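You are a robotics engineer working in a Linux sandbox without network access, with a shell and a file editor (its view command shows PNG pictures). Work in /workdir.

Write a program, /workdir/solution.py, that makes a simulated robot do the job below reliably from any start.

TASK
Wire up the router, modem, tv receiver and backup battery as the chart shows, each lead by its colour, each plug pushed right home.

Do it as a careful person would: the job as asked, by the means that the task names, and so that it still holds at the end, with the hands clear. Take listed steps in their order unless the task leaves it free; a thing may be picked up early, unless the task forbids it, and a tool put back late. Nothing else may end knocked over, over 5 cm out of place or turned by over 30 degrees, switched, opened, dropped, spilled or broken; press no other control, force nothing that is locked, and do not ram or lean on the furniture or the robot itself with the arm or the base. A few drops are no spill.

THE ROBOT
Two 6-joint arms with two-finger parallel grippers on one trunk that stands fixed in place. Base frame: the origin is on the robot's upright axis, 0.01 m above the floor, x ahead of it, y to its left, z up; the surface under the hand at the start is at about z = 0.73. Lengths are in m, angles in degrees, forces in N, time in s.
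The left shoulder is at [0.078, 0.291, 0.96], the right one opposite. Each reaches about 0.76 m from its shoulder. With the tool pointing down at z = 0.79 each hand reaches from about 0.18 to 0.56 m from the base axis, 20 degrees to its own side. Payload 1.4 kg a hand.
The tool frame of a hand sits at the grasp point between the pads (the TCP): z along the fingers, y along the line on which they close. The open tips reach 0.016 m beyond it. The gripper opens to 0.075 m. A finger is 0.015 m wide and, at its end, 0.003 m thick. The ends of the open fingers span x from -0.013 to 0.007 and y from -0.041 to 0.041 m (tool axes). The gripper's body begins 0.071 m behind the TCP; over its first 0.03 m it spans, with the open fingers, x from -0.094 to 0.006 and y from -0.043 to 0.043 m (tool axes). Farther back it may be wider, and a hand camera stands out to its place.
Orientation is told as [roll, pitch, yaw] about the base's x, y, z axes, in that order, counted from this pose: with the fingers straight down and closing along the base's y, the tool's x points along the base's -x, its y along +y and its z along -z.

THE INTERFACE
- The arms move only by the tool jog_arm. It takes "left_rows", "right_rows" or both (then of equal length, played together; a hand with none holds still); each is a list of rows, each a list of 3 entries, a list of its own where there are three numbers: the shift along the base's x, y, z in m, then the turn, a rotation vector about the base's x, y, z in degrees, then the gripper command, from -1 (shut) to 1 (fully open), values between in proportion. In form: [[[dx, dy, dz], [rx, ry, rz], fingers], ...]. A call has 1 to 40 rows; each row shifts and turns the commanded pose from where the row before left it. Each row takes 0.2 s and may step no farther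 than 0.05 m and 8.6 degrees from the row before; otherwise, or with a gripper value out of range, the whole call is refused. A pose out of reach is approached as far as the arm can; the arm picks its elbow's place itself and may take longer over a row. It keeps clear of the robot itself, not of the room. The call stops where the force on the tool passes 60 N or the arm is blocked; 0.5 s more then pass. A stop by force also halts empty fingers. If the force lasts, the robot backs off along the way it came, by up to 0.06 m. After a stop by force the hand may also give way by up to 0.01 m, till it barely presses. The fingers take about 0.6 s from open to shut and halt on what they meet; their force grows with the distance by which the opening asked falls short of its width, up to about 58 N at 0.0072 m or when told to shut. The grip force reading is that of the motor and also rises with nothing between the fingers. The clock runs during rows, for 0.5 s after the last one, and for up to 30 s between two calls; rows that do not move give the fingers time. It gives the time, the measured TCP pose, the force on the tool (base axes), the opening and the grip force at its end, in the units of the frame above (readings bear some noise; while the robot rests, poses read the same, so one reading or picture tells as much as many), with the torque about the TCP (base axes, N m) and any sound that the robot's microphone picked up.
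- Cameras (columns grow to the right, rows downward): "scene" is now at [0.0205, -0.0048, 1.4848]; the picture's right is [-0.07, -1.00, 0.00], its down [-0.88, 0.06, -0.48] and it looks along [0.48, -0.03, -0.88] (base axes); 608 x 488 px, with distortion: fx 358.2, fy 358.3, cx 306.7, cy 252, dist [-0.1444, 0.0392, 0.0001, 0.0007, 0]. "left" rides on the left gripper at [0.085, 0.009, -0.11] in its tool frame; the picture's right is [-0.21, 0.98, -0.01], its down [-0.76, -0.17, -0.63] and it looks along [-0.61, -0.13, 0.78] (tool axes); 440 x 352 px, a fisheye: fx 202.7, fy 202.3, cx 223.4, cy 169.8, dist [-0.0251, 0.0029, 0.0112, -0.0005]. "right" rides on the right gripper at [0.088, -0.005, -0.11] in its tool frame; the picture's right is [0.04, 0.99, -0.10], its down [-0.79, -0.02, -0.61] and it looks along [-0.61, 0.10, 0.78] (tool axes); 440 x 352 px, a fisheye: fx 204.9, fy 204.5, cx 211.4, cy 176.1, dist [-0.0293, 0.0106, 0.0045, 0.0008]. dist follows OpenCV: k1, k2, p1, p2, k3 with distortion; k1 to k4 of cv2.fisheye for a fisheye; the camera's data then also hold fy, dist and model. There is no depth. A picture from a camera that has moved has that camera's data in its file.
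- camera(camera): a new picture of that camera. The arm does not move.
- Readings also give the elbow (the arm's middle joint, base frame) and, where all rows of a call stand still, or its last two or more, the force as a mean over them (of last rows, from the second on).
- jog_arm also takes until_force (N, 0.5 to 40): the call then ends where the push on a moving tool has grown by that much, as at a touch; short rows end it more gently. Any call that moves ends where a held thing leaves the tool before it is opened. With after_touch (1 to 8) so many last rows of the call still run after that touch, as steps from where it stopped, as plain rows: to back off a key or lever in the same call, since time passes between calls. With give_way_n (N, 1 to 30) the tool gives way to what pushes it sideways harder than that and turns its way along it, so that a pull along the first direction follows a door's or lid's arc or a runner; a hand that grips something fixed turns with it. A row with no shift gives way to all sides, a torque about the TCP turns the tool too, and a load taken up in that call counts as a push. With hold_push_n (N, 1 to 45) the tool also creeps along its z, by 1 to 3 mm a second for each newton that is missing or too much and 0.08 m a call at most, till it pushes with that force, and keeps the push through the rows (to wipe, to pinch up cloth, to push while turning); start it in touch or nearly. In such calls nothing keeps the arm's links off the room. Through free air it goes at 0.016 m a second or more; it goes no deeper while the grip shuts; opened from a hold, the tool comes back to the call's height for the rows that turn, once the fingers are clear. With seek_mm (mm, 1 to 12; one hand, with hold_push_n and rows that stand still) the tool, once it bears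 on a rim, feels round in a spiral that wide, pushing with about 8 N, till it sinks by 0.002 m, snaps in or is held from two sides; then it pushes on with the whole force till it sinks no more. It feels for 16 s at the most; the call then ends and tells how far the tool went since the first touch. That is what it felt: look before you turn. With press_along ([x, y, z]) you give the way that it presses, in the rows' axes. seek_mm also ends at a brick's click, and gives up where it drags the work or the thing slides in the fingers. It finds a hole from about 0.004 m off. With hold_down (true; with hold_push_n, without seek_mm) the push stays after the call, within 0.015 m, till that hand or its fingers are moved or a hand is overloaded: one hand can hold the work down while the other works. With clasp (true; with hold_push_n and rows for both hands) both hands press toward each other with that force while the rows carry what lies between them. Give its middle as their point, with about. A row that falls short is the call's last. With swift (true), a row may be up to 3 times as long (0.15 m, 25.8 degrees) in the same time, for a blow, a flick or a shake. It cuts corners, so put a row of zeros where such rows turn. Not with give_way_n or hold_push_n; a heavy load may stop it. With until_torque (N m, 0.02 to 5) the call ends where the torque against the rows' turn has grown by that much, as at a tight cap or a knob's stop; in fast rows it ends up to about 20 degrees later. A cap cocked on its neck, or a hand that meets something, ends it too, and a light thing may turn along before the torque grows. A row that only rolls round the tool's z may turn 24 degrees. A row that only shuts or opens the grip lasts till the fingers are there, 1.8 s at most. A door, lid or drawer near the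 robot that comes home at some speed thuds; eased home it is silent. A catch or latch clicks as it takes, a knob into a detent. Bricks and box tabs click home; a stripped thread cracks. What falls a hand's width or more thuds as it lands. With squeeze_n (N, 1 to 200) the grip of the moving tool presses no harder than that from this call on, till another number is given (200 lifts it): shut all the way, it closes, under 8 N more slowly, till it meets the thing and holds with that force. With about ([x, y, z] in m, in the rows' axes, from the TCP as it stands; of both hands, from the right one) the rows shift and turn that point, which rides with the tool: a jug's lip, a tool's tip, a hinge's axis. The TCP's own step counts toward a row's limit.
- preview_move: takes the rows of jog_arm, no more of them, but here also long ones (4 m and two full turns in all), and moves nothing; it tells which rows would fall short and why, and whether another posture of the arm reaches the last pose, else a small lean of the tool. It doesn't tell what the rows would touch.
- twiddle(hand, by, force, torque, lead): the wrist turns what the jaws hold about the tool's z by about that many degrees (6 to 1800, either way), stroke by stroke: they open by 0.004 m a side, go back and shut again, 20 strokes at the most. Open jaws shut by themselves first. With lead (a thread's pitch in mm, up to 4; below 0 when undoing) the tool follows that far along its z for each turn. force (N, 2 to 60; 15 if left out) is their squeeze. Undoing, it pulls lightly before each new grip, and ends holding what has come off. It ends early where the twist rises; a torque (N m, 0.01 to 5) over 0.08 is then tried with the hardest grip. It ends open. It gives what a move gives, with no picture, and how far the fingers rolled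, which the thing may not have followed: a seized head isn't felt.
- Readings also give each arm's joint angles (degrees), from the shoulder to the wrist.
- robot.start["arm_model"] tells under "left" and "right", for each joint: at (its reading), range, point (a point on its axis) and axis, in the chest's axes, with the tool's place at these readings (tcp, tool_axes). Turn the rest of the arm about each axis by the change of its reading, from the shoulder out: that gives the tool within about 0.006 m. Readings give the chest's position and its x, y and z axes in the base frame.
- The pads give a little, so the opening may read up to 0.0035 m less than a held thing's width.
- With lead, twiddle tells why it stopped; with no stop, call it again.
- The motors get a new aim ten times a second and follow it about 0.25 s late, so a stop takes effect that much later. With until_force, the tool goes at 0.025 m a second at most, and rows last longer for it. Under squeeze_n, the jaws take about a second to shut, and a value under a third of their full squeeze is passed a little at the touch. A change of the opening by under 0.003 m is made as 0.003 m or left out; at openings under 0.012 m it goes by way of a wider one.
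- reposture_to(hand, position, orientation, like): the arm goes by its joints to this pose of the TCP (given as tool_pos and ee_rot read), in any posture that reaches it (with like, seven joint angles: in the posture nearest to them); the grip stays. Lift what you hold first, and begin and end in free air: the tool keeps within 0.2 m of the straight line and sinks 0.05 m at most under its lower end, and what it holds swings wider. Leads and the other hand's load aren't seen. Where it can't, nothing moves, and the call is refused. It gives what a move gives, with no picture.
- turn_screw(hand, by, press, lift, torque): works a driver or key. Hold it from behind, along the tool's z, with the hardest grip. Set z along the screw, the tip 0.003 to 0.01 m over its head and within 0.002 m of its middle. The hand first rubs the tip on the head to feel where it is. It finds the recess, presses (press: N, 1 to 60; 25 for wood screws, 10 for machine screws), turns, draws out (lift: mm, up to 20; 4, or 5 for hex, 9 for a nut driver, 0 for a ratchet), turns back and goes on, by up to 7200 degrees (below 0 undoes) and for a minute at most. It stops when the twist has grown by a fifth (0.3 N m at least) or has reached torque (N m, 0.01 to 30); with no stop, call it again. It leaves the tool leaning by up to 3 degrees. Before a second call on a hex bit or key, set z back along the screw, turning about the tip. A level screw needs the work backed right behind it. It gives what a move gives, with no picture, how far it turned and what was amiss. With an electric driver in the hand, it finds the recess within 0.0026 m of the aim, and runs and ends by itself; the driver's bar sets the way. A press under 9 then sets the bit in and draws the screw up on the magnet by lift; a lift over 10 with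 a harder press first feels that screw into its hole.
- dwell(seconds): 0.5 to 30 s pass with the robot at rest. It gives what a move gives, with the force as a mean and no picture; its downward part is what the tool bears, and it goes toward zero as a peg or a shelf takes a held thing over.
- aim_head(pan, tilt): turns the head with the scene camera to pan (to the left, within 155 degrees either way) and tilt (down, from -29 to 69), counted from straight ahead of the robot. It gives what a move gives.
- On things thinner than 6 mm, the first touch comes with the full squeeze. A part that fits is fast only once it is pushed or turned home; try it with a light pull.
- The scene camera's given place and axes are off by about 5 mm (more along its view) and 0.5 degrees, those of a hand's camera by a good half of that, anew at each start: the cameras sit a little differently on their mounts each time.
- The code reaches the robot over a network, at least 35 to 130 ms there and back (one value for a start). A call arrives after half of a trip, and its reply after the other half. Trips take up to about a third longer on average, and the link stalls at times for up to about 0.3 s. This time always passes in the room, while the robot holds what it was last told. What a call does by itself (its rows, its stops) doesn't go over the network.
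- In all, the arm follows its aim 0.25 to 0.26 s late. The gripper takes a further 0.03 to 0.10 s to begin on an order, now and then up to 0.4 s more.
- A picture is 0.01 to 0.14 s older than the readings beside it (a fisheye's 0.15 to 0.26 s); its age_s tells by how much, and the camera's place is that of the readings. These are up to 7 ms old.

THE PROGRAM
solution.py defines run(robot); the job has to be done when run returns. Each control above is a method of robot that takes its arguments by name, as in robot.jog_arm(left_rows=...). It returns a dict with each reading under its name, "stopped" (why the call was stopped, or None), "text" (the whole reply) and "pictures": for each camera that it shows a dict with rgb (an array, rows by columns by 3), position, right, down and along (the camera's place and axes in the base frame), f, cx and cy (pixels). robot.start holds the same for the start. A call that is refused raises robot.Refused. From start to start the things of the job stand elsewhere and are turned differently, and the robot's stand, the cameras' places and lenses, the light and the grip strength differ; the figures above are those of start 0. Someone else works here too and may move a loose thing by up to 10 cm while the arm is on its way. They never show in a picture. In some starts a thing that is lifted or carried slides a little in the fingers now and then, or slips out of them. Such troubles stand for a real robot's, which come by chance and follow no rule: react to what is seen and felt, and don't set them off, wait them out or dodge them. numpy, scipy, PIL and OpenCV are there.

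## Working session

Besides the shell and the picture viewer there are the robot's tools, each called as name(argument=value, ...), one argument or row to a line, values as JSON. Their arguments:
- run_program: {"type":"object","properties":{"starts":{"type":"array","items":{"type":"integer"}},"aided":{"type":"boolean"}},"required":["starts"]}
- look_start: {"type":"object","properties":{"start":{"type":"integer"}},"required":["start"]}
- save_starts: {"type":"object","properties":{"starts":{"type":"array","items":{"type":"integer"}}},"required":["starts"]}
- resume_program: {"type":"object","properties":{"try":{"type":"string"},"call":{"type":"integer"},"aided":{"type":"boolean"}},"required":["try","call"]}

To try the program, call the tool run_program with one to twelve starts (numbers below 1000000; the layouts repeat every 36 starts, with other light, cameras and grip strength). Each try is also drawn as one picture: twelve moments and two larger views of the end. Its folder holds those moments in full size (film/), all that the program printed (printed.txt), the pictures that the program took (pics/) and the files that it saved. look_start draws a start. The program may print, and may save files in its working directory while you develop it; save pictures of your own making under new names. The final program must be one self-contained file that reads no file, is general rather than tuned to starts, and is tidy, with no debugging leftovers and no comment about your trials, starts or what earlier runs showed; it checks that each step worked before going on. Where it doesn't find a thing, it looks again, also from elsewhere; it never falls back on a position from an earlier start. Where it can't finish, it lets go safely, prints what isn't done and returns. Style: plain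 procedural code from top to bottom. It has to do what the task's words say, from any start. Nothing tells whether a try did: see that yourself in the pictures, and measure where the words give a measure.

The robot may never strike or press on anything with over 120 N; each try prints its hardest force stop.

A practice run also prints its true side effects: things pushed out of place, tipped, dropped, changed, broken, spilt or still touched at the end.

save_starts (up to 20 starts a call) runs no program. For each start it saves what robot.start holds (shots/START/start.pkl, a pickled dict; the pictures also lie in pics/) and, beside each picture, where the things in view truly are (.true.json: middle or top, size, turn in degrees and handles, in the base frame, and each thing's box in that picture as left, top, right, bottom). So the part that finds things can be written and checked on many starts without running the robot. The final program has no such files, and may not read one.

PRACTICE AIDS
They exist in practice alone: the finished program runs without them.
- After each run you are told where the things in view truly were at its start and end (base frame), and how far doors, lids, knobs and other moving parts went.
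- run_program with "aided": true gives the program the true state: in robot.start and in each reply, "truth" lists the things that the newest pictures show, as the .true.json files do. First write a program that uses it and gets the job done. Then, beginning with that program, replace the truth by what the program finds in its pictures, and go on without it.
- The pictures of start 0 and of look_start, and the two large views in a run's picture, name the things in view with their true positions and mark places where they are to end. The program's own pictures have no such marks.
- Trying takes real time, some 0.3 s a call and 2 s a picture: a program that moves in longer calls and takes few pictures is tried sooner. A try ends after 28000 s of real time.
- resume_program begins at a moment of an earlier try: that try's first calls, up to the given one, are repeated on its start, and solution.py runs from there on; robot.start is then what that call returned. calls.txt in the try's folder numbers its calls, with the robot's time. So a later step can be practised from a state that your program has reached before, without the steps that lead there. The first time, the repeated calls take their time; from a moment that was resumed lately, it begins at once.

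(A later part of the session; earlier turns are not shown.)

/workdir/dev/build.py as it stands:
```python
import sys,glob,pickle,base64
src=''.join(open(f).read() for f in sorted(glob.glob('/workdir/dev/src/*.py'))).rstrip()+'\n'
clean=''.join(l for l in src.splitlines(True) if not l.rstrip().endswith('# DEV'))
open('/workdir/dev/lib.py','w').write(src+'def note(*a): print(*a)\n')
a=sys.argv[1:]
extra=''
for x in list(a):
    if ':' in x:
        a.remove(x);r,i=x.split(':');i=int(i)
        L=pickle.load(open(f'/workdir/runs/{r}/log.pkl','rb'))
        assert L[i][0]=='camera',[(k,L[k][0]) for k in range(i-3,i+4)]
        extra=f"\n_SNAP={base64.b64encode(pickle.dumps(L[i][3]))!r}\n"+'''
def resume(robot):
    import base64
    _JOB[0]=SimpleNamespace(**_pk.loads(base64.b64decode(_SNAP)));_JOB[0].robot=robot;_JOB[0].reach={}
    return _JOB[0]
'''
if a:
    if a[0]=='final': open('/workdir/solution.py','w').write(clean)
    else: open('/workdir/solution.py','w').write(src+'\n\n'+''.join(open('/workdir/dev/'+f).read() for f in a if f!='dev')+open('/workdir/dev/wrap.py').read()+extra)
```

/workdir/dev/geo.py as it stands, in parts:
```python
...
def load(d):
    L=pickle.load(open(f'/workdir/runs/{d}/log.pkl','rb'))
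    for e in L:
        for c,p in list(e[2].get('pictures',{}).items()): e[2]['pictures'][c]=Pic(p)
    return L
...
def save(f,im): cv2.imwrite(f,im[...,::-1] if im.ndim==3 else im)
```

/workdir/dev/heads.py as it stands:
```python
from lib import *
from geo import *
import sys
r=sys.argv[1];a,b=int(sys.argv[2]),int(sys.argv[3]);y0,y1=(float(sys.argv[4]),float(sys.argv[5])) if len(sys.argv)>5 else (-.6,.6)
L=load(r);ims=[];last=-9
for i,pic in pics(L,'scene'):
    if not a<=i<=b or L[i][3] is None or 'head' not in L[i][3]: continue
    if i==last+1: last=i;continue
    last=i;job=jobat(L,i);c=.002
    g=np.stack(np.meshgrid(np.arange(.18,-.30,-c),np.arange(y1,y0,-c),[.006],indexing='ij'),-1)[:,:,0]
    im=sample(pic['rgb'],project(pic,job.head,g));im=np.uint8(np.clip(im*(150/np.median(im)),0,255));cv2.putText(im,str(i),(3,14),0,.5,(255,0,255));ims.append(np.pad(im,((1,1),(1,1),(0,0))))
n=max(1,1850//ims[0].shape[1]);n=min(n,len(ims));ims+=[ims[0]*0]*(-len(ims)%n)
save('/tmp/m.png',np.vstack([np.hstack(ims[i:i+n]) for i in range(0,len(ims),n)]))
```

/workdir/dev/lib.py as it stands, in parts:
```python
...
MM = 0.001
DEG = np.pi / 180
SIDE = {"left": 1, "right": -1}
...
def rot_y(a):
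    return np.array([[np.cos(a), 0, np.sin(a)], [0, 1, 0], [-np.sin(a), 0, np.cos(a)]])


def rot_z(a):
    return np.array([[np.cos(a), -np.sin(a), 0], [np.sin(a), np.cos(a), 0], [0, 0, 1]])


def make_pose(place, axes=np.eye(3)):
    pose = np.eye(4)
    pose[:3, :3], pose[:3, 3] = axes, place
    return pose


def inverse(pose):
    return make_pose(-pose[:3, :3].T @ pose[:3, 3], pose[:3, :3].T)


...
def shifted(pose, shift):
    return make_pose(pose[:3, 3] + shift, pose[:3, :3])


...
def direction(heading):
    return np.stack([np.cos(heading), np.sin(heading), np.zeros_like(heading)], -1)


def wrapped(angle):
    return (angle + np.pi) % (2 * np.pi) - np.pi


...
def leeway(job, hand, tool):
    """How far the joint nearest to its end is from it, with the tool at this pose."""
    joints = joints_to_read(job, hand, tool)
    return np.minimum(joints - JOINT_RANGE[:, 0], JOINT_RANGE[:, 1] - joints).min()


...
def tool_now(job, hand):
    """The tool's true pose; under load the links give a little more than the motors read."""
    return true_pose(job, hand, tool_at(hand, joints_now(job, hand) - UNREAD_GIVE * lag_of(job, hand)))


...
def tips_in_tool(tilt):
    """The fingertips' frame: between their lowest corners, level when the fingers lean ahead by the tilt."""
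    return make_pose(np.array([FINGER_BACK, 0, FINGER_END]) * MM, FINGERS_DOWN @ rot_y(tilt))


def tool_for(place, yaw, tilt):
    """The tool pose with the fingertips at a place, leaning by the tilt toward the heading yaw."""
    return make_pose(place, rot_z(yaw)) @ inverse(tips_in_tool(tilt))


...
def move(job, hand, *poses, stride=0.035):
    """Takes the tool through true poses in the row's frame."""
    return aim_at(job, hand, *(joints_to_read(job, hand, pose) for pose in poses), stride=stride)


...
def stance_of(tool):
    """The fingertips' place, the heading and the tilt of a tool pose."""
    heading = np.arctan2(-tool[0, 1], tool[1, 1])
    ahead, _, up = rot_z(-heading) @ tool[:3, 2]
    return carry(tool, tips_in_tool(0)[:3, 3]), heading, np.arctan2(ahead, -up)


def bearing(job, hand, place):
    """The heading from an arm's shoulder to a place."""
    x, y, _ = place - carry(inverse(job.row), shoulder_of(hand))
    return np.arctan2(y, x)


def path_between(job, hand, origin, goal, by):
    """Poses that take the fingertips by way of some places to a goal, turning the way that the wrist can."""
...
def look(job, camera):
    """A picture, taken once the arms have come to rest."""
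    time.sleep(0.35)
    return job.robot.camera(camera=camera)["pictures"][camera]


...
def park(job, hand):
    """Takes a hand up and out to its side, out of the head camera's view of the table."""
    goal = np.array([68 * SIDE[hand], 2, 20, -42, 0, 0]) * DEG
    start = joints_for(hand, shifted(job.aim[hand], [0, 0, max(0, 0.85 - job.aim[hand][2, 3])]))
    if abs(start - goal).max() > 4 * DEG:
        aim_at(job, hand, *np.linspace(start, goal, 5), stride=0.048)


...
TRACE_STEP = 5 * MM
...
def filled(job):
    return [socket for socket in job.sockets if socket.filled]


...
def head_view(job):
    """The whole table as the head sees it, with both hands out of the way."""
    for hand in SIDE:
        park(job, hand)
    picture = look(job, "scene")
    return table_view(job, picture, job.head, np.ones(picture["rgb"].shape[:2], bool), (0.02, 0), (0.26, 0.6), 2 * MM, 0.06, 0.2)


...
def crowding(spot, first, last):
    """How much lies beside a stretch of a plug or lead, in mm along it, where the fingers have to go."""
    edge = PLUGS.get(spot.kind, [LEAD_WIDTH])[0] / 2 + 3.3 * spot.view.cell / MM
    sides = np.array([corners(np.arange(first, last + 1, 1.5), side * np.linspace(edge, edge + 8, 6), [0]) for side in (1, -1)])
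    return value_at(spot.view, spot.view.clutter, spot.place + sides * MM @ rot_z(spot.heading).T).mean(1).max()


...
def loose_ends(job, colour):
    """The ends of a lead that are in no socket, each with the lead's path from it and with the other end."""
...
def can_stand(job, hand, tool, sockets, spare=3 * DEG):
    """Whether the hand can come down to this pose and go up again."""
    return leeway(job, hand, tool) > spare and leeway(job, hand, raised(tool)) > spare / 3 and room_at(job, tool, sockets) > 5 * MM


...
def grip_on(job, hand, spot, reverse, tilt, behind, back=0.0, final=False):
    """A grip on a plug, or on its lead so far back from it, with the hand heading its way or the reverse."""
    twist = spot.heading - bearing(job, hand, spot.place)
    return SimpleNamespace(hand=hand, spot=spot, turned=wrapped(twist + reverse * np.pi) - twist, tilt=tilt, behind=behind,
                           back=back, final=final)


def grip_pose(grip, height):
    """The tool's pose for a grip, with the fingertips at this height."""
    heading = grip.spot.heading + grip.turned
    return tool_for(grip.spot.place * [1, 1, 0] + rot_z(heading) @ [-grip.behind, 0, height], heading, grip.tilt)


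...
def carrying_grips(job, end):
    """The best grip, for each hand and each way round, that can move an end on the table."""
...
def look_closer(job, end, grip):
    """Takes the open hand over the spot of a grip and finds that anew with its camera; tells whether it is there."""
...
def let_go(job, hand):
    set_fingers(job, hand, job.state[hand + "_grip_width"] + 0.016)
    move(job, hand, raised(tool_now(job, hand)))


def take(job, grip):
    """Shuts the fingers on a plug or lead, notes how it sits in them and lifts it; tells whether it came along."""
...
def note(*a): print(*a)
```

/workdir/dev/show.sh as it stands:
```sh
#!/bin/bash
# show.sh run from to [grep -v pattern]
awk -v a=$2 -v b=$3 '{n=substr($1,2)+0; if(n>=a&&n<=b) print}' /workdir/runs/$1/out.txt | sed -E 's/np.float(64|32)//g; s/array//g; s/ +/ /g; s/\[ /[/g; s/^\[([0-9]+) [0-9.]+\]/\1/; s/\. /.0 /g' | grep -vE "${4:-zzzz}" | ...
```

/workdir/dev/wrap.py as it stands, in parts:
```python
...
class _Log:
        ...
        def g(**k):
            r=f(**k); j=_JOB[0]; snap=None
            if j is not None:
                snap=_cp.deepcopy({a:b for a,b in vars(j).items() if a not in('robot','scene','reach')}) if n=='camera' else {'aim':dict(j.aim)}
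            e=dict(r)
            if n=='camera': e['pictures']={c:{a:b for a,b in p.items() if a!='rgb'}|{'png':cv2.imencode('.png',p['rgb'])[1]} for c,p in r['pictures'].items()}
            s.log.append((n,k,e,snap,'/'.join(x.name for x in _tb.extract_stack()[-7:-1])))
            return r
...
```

View /tmp/m.png

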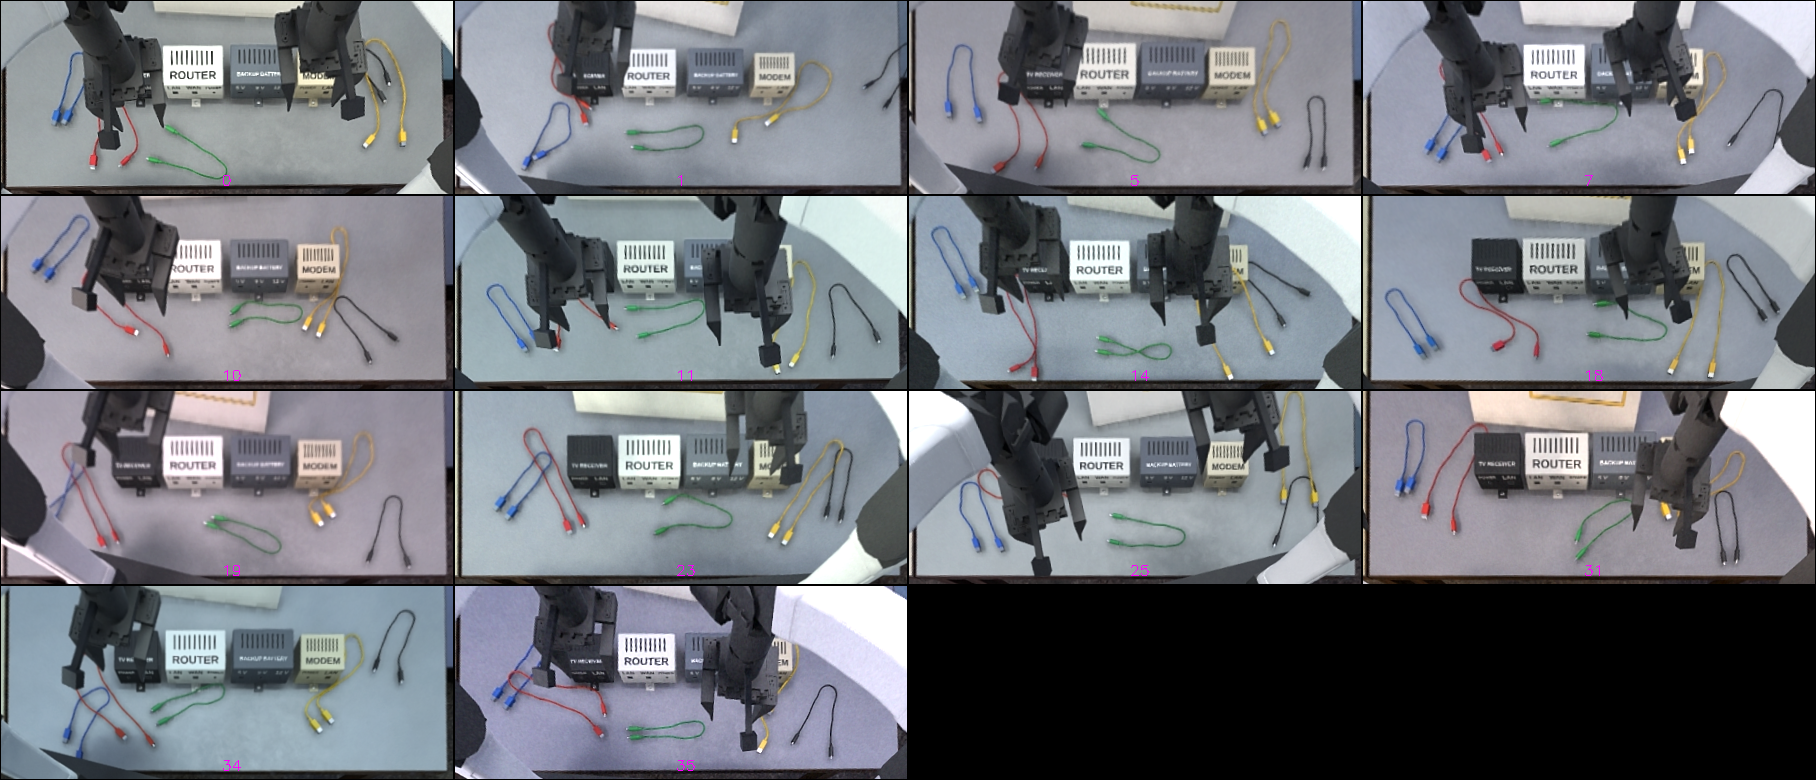

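```bash
cd /workdir/dev; export OMP_NUM_THREADS=1; cat > x7.py <<'EOF'
def go(job,h,goal,stride=0.03,by=()):
    move(job,h,*path_between(job,h,tool_now(job,h),goal,by),stride=stride)
def shots(job,o):
    look(job,o);look(job,'scene')
def belly(job,colour,hand,H,lay,height):
    job.scene=head_view(job)
    end=max(loose_ends(job,colour),key=lambda e:len(e.path));k=int(np.argmax(end.path[:,0]))
    note(len(end.path),k)
    hd=wrapped(end.ways[k-1:k+3].mean());want=np.sign(H)
    if hd*want<0: hd=wrapped(hd+np.pi)
    spot=SimpleNamespace(colour=colour,kind='lead',view=job.scene,place=end.path[k],heading=hd)
    grip=grip_on(job,hand,spot,False,10*DEG,3*MM)
    note(look_closer(job,end,grip),take(job,grip))
    o='right' if hand=='left' else 'left';s=SIDE[hand]
    move(job,o,*path_between(job,o,tool_now(job,o),tool_for([-0.1,0.05*s,0.17],80*s*DEG,45*DEG),()))
    hd=grip.spot.heading
    go(job,hand,tool_for([-0.09,0.40*s,height],hd,0));look(job,o)
    job.robot.dwell(seconds=4);shots(job,o)
    hd2=H*DEG-want*90*DEG
    go(job,hand,tool_for([lay[0],lay[1],height],hd2,0),stride=0.02);shots(job,o)
    L=len(end.path)*TRACE_STEP/2
    for a in (30,60,90):
        go(job,hand,tool_for(np.r_[lay,0]-direction(H*DEG)*L*np.sin(a*DEG)*0.9+[0,0,0.8*L*np.cos(a*DEG)],hd2,10*DEG),stride=0.015);look(job,o)
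    let_go(job,hand)
def finish(job):
    job.state=job.robot.start
    belly(job,'blue','left',-60,[-0.09,0.40],0.22)
    job.scene=head_view(job)
    note([(t['name'],t['centre'],t['yaw'],t.get('tilt')) for t in job.robot.log[-1][2]['truth'] if 'blue' in t['name']])
EOF
python3 build.py dev x7.py 018_start38:72
cat > all.py <<'EOF'
from geo import *
import sys
r=sys.argv[1];a,b=int(sys.argv[2]),int(sys.argv[3]);cams=sys.argv[4:] or ['scene','left','right']
L=load(r);ims=[]
for i,e in enumerate(L):
    if a<=i<=b and e[0]=='camera':
        for c,p in e[2]['pictures'].items():
            if c in cams:
                im=cv2.resize(p['rgb'],(440,352),interpolation=cv2.INTER_AREA);cv2.putText(im,str(i),(3,14),0,.5,(255,0,255));ims.append(im)
ims+=[ims[0]*0]*(-len(ims)%4)
save('/tmp/m.png',np.vstack([np.hstack(ims[i:i+4]) for i in range(0,len(ims),4)]))
EOF
```

```text
(no output)
```

resume_program(
  try="018_start38",
  call=72,
  aided=true,
)

```text
start 38: the program crashed; ended at 183 s after 39 calls; force stops 0; side effects: none; picture: runs/022_start38/film.png
truly, at the start (base frame, m): blue lead middle [0.556, 0.327, 0.747]; blue network plug middle [0.458, 0.292, 0.751], turned 95.0 degrees; blue network plug middle [0.444, 0.324, 0.751], turned 96.0 degrees; red lead middle [0.494, 0.197, 0.747]; red round plug middle [0.328, 0.219, 0.751], turned 67.0 degrees; red flat plug middle [0.357, 0.237, 0.75], turned 85.0 degrees; green lead middle [0.323, -0.118, 0.747]; green round plug middle [0.313, -0.004, 0.751], turned -8.0 degrees; green round plug middle [0.371, -0.015, 0.751], turned -11.0 degrees; black lead middle [0.48, -0.646, 0.747]; black round plug middle [0.367, -0.669, 0.751], turned 85.0 degrees; black round plug middle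 [0.401, -0.552, 0.751], turned 53.0 degrees; yellow lead middle [0.369, -0.45, 0.747]; yellow network plug middle [0.217, -0.388, 0.751], turned 67.0 degrees; yellow network plug middle [0.259, -0.326, 0.751], turned 62.0 degrees
truly, at the end (base frame, m): blue lead middle [0.565, 0.325, 0.748]; blue network plug middle [0.462, 0.293, 0.751], turned 96.0 degrees; blue network plug middle [0.457, 0.325, 0.751], turned 100.0 degrees; red lead middle [0.494, 0.197, 0.747]; red round plug middle [0.328, 0.219, 0.751], turned 67.0 degrees; red flat plug middle [0.357, 0.237, 0.75], turned 85.0 degrees; green lead middle [0.329, -0.157, 0.758]; green round plug middle [0.442, -0.11, 0.773], turned -97.0 degrees; green round plug middle [0.428, -0.227, 0.773], turned -96.0 degrees; black lead middle [0.48, -0.646, 0.747]; black round plug middle [0.367, -0.669, 0.751], turned 85.0 degrees; black round plug middle [0.401, -0.552, 0.751], turned 53.0 degrees; yellow lead middle [0.369, -0.45, 0.747]; yellow network plug middle [0.217, -0.388, 0.751], turned 67.0 degrees; yellow network plug middle [0.259, -0.326, 0.751], turned 62.0 degrees
Traceback (most recent call last):
  File "solution.py", line 1548, in run
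    try: _run(R)
         ~~~~^^^
  File "solution.py", line 1468, in run
    if "_SNAP" in globals(): return finish(resume(robot))  # DEV
                                    ~~~~~~^^^^^^^^^^^^^^^
  File "solution.py", line 1519, in finish
    note([(t['name'],t['centre'],t['yaw'],t.get('tilt')) for t in job.robot.log[-1][2]['truth'] if 'blue' in t['name']])
                                 ~^^^^^^^
KeyError: 'yaw'
```

```bash
cd /workdir/dev; W=250 ./show.sh 022_start38 0 200; grep -v '^\[' ../runs/022_start38/out.txt | tail; python3 all.py 022_start38 0 100
```

```text
1 80 37
3 see lead [115.2 498.8] -109 score 0.76 crowd 0.23
7 down: floor -2.5 miss [-30.64 69.33 0.11] F[0.1 -0.2 -19.1] w17.7 T[0.458, 0.292, 0.751] 95.0 90
11 down: floor -3.0 miss [-30.68 68.84 0.13] F[1.2 -0.6 -20.3] w16.7 T[0.458, 0.292, 0.751] 95.0 90
15 down: floor -3.1 miss [-30.74 68.67 0.13] F[1.4 -0.8 -21.5] w17.0 T[0.458, 0.292, 0.751] 95.0 90
16 shut: width 0.9 ahead -22.5 z -2.6 F[1.3 -0.7 -21.5] w0.0 T[0.459, 0.324, 0.751] 97.0 88
19 True False
39 Traceback (most recent call last):
 File "solution.py", line 1548, in run
 try: _run(R)
 ~~~~^^^
 File "solution.py", line 1468, in run
 if "_SNAP" in globals(): return finish(resume(robot)) # DEV
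 ~~~~~~^^^^^^^^^^^^^^^
 File "solution.py", line 1519, in finish
 note([(t['name'],t['centre'],t['yaw'],t.get('tilt')) for t in job.robot.log[-1][2]['truth'] if 'blue' in t['name']])
 ~^^^^^^^
KeyError: 'yaw'

    try: _run(R)
         ~~~~^^^
  File "solution.py", line 1468, in run
    if "_SNAP" in globals(): return finish(resume(robot))  # DEV
                                    ~~~~~~^^^^^^^^^^^^^^^
  File "solution.py", line 1519, in finish
    note([(t['name'],t['centre'],t['yaw'],t.get('tilt')) for t in job.robot.log[-1][2]['truth'] if 'blue' in t['name']])
                                 ~^^^^^^^
KeyError: 'yaw'
```

View /tmp/m.png

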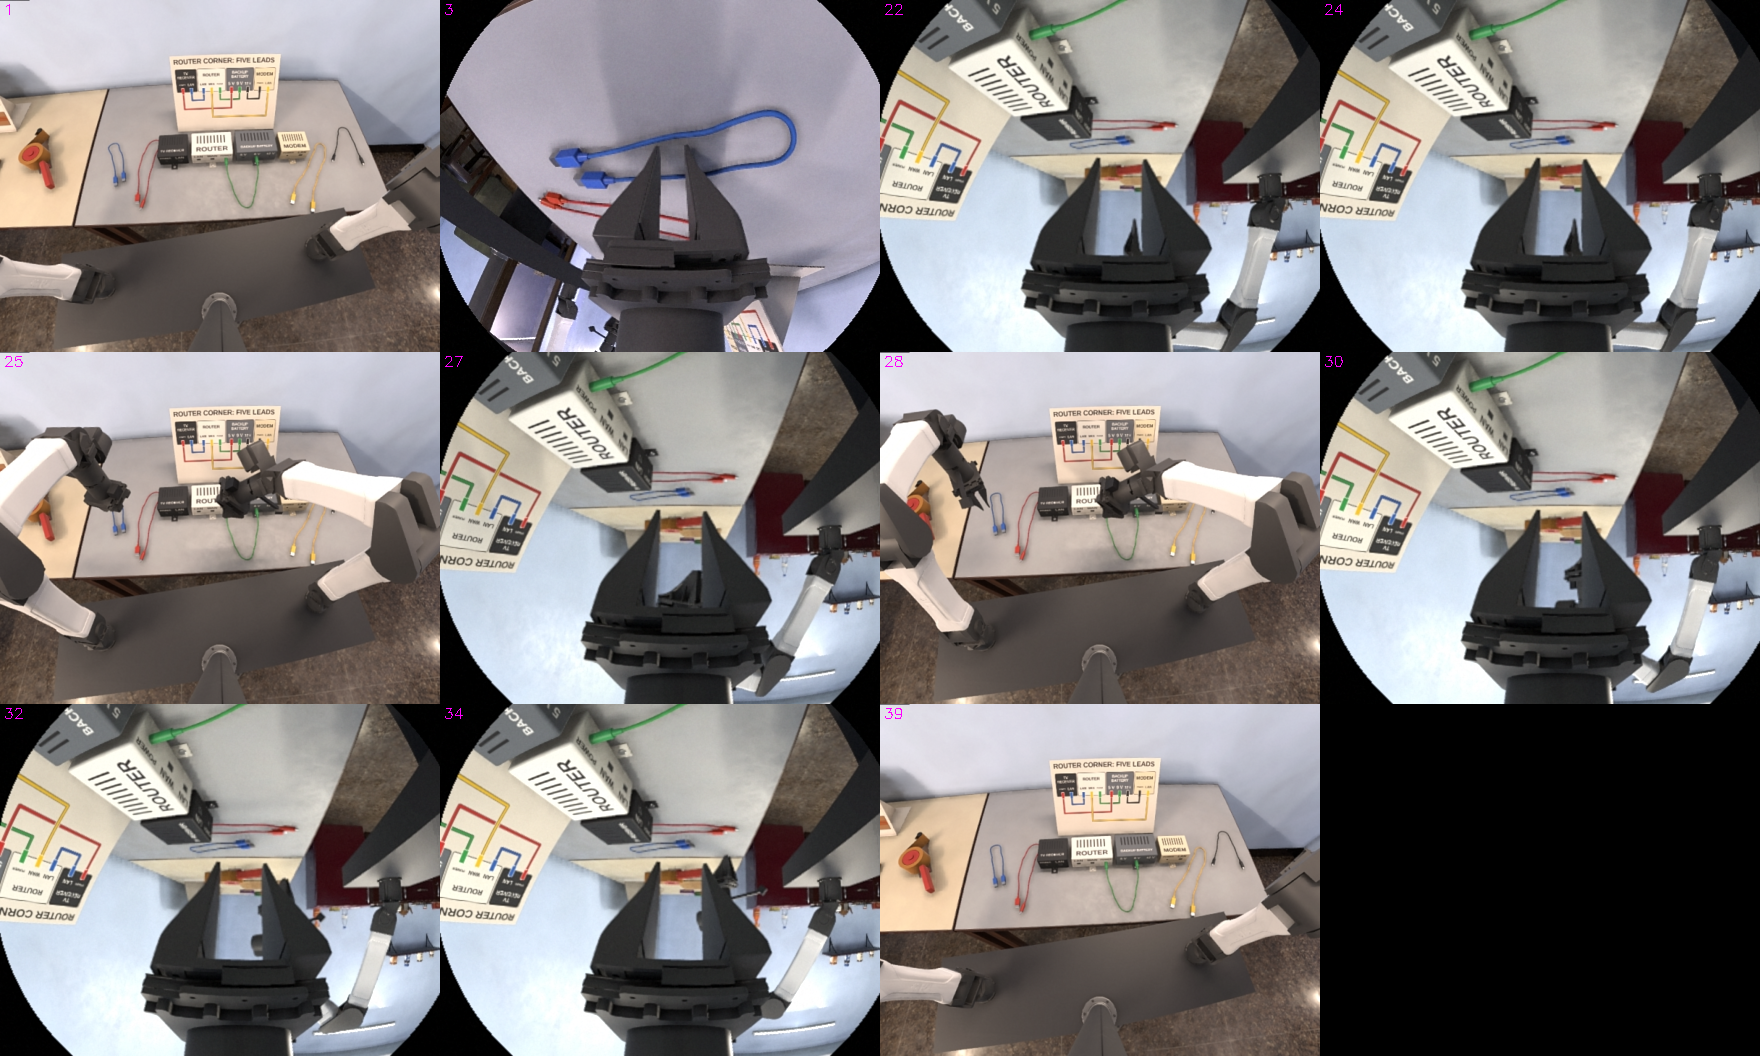

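```bash
cd /workdir/dev; export OMP_NUM_THREADS=1; cat > x7.py <<'EOF'
def drag(job,colour,inner,to_y,stride,z=0.03):
    job.scene=head_view(job)
    ends=sorted(loose_ends(job,colour),key=lambda e:abs(e.path[15][1]));end=ends[0 if inner else 1]
    hand='left' if end.place[1]>0 else 'right';s=SIDE[hand]
    end.socket=next(k for k in job.sockets if k.colour==colour)
    grip=min((g for g in carrying_grips(job,end) if g.hand==hand and abs(g.turned)>1),key=lambda g:g.cost)
    note(colour,grip.back,look_closer(job,end,grip),take(job,grip))
    hd=stance_of(tool_now(job,hand))[1]
    while True:
        p=np.array([-0.13,to_y,z]);goal=tool_for(p,s*min(90*DEG,s*bearing(job,hand,p)+110*DEG),grip.tilt)
        if leeway(job,hand,goal)>3*DEG: break
        to_y+=s*0.01
    note('to',p,stance_of(goal)[1]/DEG)
    P=path_between(job,hand,tool_now(job,hand),goal,[[-0.13,end.place[1]-s*0.04,z]])
    for part in np.array_split(np.array(P),3):
        move(job,hand,*part,stride=stride);look(job,'scene')
    move(job,hand,shifted(goal,[0,0,-z]),stride=0.01);let_go(job,hand)
def finish(job):
    job.state=job.robot.start
    drag(job,'yellow',True,0.15,0.012)
    drag(job,'blue',True,0.0,0.035)
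    drag(job,'black',True,0.0,0.012)
    job.scene=head_view(job)
    note([(t['name'],t['centre'],t.get('yaw'),t.get('tilt')) for t in job.robot.log[-1][2]['truth'] if 'network' in t['name']])
EOF
python3 build.py dev x7.py 018_start38:72; sed -i 's/    if i==last+1: last=i;continue/    pass/' heads.py
```

```text
(no output)
```

resume_program(
  try="018_start38",
  call=72,
  aided=true,
)

```text
start 38: the program ran to its end; ended at 207 s after 56 calls; force stops 0; side effects: none; picture: runs/023_start38/film.png
truly, at the start (base frame, m): blue lead middle [0.556, 0.327, 0.747]; blue network plug middle [0.458, 0.292, 0.751], turned 95.0 degrees; blue network plug middle [0.444, 0.324, 0.751], turned 96.0 degrees; red lead middle [0.494, 0.197, 0.747]; red round plug middle [0.328, 0.219, 0.751], turned 67.0 degrees; red flat plug middle [0.357, 0.237, 0.75], turned 85.0 degrees; green lead middle [0.323, -0.118, 0.747]; green round plug middle [0.313, -0.004, 0.751], turned -8.0 degrees; green round plug middle [0.371, -0.015, 0.751], turned -11.0 degrees; black lead middle [0.48, -0.646, 0.747]; black round plug middle [0.367, -0.669, 0.751], turned 85.0 degrees; black round plug middle [0.401, -0.552, 0.751], turned 53.0 degrees; yellow lead middle [0.369, -0.45, 0.747]; yellow network plug middle [0.217, -0.388, 0.751], turned 67.0 degrees; yellow network plug middle [0.259, -0.326, 0.751], turned 62.0 degrees
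truly, at the end (base frame, m): blue lead middle [0.397, 0.038, 0.749]; blue network plug middle [0.337, -0.131, 0.752], turned 157.0 degrees; blue network plug middle [0.384, 0.217, 0.752], turned 3.0 degrees; red lead middle [0.489, 0.177, 0.747]; red round plug middle [0.328, 0.197, 0.751], turned 69.0 degrees; red flat plug middle [0.346, 0.205, 0.75], turned 67.0 degrees; green lead middle [0.33, -0.153, 0.754]; green round plug middle [0.442, -0.11, 0.773], turned -97.0 degrees; green round plug middle [0.428, -0.227, 0.773], turned -97.0 degrees; black lead middle [0.358, -0.302, 0.748]; black round plug middle [0.278, -0.432, 0.751], turned 142.0 degrees; black round plug middle [0.294, -0.164, 0.752], turned 37.0 degrees; yellow lead middle [0.242, -0.151, 0.668]; yellow network plug middle [0.348, 0.029, 0.751], turned 9.0 degrees
```

```bash
cd /workdir/dev; W=350 ./show.sh 023_start38 0 200 "down|see"; grep -v '^\[' ../runs/023_start38/out.txt | tail -4; python3 heads.py 023_start38 0 100
```

```text
7 shut: width 14.1 ahead -0.2 z 5.0 F[-3.1 2.6 -10.3] w13.6 T[0.258, -0.327, 0.751] 62.0 90
8 yellow 0.0 True True
8 to [-0.13 0.15 0.03] -54.573829212322536
26 shut: width 14.1 ahead 3.1 z -2.5 F[1.6 0.0 -6.8] w13.6 T[0.461, 0.292, 0.751] 95.0 89
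27 blue 0.0 True True
27 to [-0.13 0.0 0.03] 58.4920398457573
44 shut: width 11.5 ahead 5.7 z 0.1 F[1.7 -0.4 -6.8] w10.9 T[0.399, -0.555, 0.751] 53.0 90
45 black 0.0 True True
45 to [-0.13 0.0 0.03] -70.10455203902963
56 [('blue network plug', [0.337, -0.131, 0.752], 157.0, 85), ('blue network plug', [0.384, 0.217, 0.752], 3.0, 87), ('yellow network plug', [0.348, 0.029, 0.751], 9.0, 90)]
```

View /tmp/m.png

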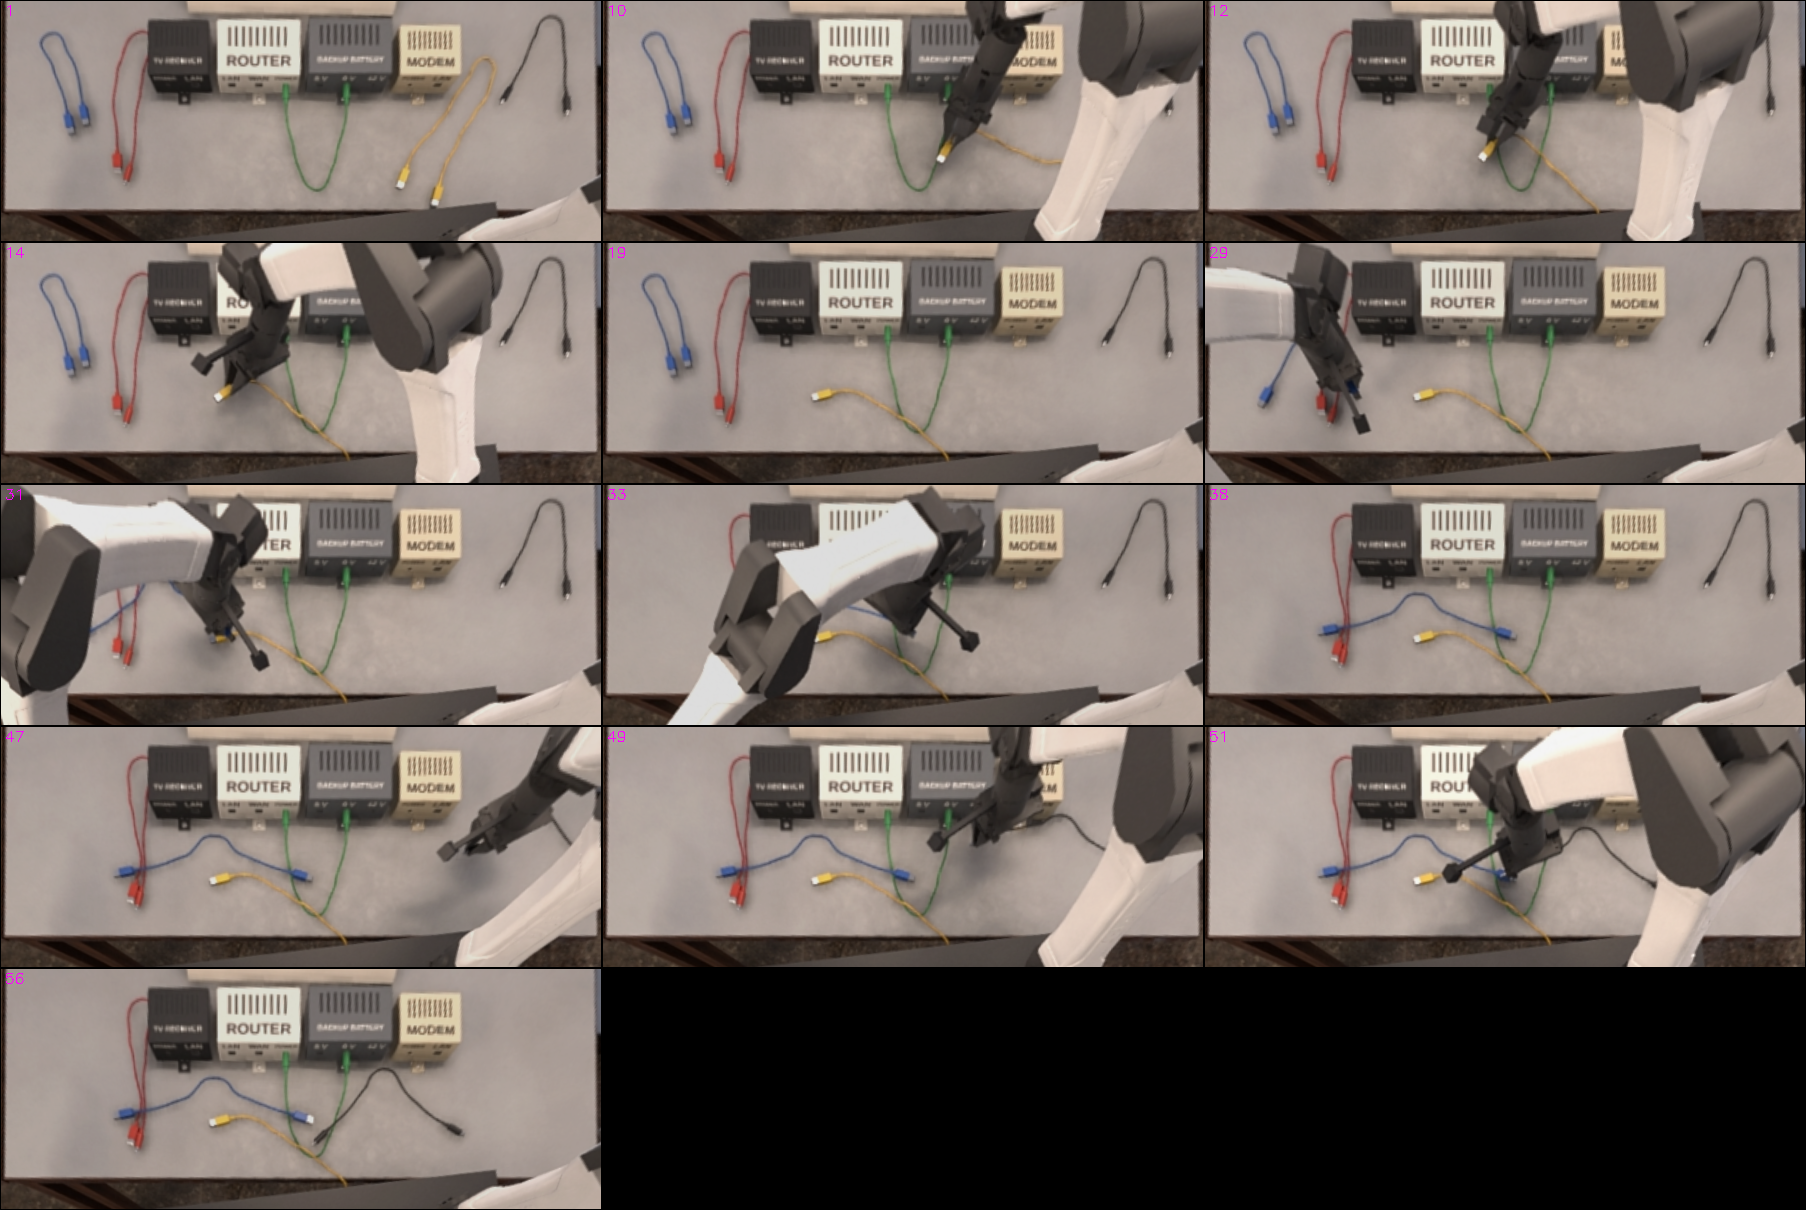

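```bash
cd /workdir/dev; export OMP_NUM_THREADS=1; cat > x7.py <<'EOF'
def go(job,h,goal,stride=0.03,by=()):
    move(job,h,*path_between(job,h,tool_now(job,h),goal,by),stride=stride)
def high(job,h,place,roll,tilt):
    b=bearing(job,h,place)
    for p in np.arange(0,60,3)*DEG:
        pose=make_pose(place,rot_z(b)@rot_y(-p)@rot_z(roll))@inverse(tips_in_tool(tilt))
        if leeway(job,h,pose)>2*DEG: break
    return pose,round(p/DEG)
def belly(job,colour,hand,H,lay,watch=True):
    job.scene=head_view(job);H*=DEG
    end=max(loose_ends(job,colour),key=lambda e:len(e.path));n=int(np.linalg.norm(end.path[20:]-end.other.place,axis=1).argmin())+20
    opts=[]
    for k in range(6,n-6):
        spot=SimpleNamespace(colour=colour,kind='lead',view=job.scene,place=end.path[k],heading=end.ways[k-1:k+3].mean()+np.pi*(k>n/2))
        for tilt in (15,33,42):
            g=grip_on(job,hand,spot,False,tilt*DEG,4*MM)
            if abs(k-n/2)>5 and crowding(spot,-9,9)<.1 and can_stand(job,hand,grip_pose(g,0),filled(job)): opts.append((abs(k-n/2)+tilt/20,k,g))
    _,k,grip=min(opts,key=lambda o:o[0]);e=end if k<n/2 else end.other
    v=(end.place+end.other.place)/2-end.path[n//2];H0=np.arctan2(v[1],v[0])
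    note(colour,n,k,grip.tilt/DEG,look_closer(job,end,grip),take(job,grip))
    o='right' if hand=='left' else 'left';s=SIDE[hand]
    if watch: move(job,o,*path_between(job,o,tool_now(job,o),tool_for([-0.1,-0.12*s,0.1],75*s*DEG,20*DEG),()))
    p0,hd,_=stance_of(tool_now(job,hand));L=n*TRACE_STEP/2;top=L+abs(k-n/2)*TRACE_STEP+0.04
    mid=(end.place+end.other.place)/2
    p1=np.r_[(0.7*mid+0.3*p0)[:2],top];r0=wrapped(hd-bearing(job,hand,p0))
    rel=wrapped(hd-H0)
    pe=np.r_[lay,0]+rot_z(H-H0)@((p0-mid)*[1,1,0]);p2=pe+direction(H)*(L-0.02)+[0,0,top]
    P=[high(job,hand,p0+(p1-p0)*[1-np.cos(a),1-np.cos(a),np.sin(a)],r0,grip.tilt) for a in np.linspace(15,90,6)*DEG]
    note([p for _,p in P]);move(job,hand,*[p for p,_ in P],stride=0.03);look(job,'scene')
    if watch: look(job,o)
    re=wrapped(H+rel-bearing(job,hand,pe));he=re+bearing(job,hand,pe);roll=lambda p:np.clip(he-bearing(job,hand,p),-112*DEG,112*DEG)
    P=[high(job,hand,p1+(p2-p1)*a,r0+a*(roll(p2)-r0),grip.tilt) for a in np.linspace(.1,1,8)]
    note([p for _,p in P],re/DEG,roll(p2)/DEG);move(job,hand,*[p for p,_ in P],stride=0.02);look(job,'scene')
    if watch: look(job,o);park(job,o)
    P=[pe+(p2-pe)*[1-np.sin(a),1-np.sin(a),np.cos(a)**1.3] for a in np.linspace(10,89.9,9)*DEG]
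    move(job,hand,*[high(job,hand,p,roll(p),grip.tilt)[0] for p in P],stride=0.02);look(job,hand)
    let_go(job,hand)
def finish(job):
    job.state=job.robot.start
    belly(job,'red','left',65,[-0.09,0.22])
    belly(job,'yellow','right',65,[-0.09,-0.2],False)
    belly(job,'blue','left',-50,[-0.07,0.36],False)
    job.scene=head_view(job)
    note([(t['name'],t['centre'],t.get('yaw'),t.get('tilt')) for t in job.robot.log[-1][2]['truth'] if 'network' in t['name'] or 'flat' in t['name']])
EOF
python3 build.py dev x7.py 018_start38:72
```

```text
(no output)
```

resume_program(
  try="018_start38",
  call=72,
  aided=true,
)

```text
start 38: the program ran to its end; ended at 232 s after 58 calls; force stops 0; side effects: none; picture: runs/024_start38/film.png
truly, at the start (base frame, m): blue lead middle [0.556, 0.327, 0.747]; blue network plug middle [0.458, 0.292, 0.751], turned 95.0 degrees; blue network plug middle [0.444, 0.324, 0.751], turned 96.0 degrees; red lead middle [0.494, 0.197, 0.747]; red round plug middle [0.328, 0.219, 0.751], turned 67.0 degrees; red flat plug middle [0.357, 0.237, 0.75], turned 85.0 degrees; green lead middle [0.323, -0.118, 0.747]; green round plug middle [0.313, -0.004, 0.751], turned -8.0 degrees; green round plug middle [0.371, -0.015, 0.751], turned -11.0 degrees; black lead middle [0.48, -0.646, 0.747]; black round plug middle [0.367, -0.669, 0.751], turned 85.0 degrees; black round plug middle [0.401, -0.552, 0.751], turned 53.0 degrees; yellow lead middle [0.369, -0.45, 0.747]; yellow network plug middle [0.217, -0.388, 0.751], turned 67.0 degrees; yellow network plug middle [0.259, -0.326, 0.751], turned 62.0 degrees
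truly, at the end (base frame, m): blue lead middle [0.358, 0.3, 0.757]; blue network plug middle [0.46, 0.253, 0.752], turned 44.0 degrees; blue network plug middle [0.393, 0.192, 0.752], turned -70.0 degrees; red lead middle [0.492, 0.188, 0.747]; red round plug middle [0.329, 0.193, 0.751], turned 61.0 degrees; red flat plug middle [0.352, 0.24, 0.75], turned 83.0 degrees; green lead middle [0.329, -0.156, 0.758]; green round plug middle [0.442, -0.11, 0.773], turned -96.0 degrees; green round plug middle [0.428, -0.227, 0.773], turned -96.0 degrees; black lead middle [0.48, -0.646, 0.747]; black round plug middle [0.367, -0.669, 0.751], turned 85.0 degrees; black round plug middle [0.401, -0.552, 0.751], turned 53.0 degrees; yellow lead middle [0.265, -0.469, 0.748]; yellow network plug middle [0.379, -0.358, 0.751], turned -37.0 degrees; yellow network plug middle [0.332, -0.324, 0.751], turned -6.0 degrees
```

```bash
cd /workdir/dev; W=350 ./show.sh 024_start38 0 200 "see"; grep -v '^\[' ../runs/024_start38/out.txt | tail -4; python3 all.py 024_start38 2 100
```

```text
7 down: floor -2.6 miss [2.55 -2.19 0.02] F[0.9 -0.5 -2.4] w18.0 T[0.458, 0.292, 0.751] 95.0 90
8 shut: width 1.8 ahead 6.3 z -3.6 F[0.8 -0.4 -2.2] w1.0 T[0.458, 0.292, 0.751] 95.0 90
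11 red 116 64 33.0 True False
12 [0, 0, 3, 6, 6, 6]
15 [9, 12, 18, 21, 24, 30, 57, 57] -109.66449708615903 -112.0
29 down: floor -0.3 miss [0.11 0.59 -0.01] F[1.1 -0.4 -4.9] w18.0 T[0.401, -0.552, 0.751] 53.0 90
30 shut: width 2.8 ahead 4.4 z -0.4 F[1.2 -0.0 -4.9] w2.0 T[0.401, -0.552, 0.751] 53.0 90
31 yellow 120 54 14.999999999999998 True True
31 [0, 0, 0, 3, 9, 12]
33 [12, 15, 15, 18, 21, 24, 27, 27] -66.08928923861643 -112.0
46 down: floor -3.9 miss [3.94 -1.31 0.0 ] F[1.5 0.2 -4.4] w18.0 T[0.458, 0.292, 0.751] 95.0 90
47 shut: width 2.8 ahead 6.9 z -3.6 F[1.2 0.1 -4.4] w2.0 T[0.458, 0.292, 0.751] 95.0 90
48 blue 78 45 14.999999999999998 True True
48 [0, 0, 3, 3, 3, 0]
50 [0, 0, 0, 0, 3, 6, 6, 9] 118.27251759332604 112.0
58 [('blue network plug', [0.46, 0.253, 0.752], 44.0, 90), ('blue network plug', [0.393, 0.192, 0.752], -70.0, 88), ('red flat plug', [0.352, 0.24, 0.75], 83.0, 90), ('yellow network plug', [0.379, -0.358, 0.751], -37.0, 90), ('yellow network plug', [0.332, -0.324, 0.751], -6.0, 90)]
```

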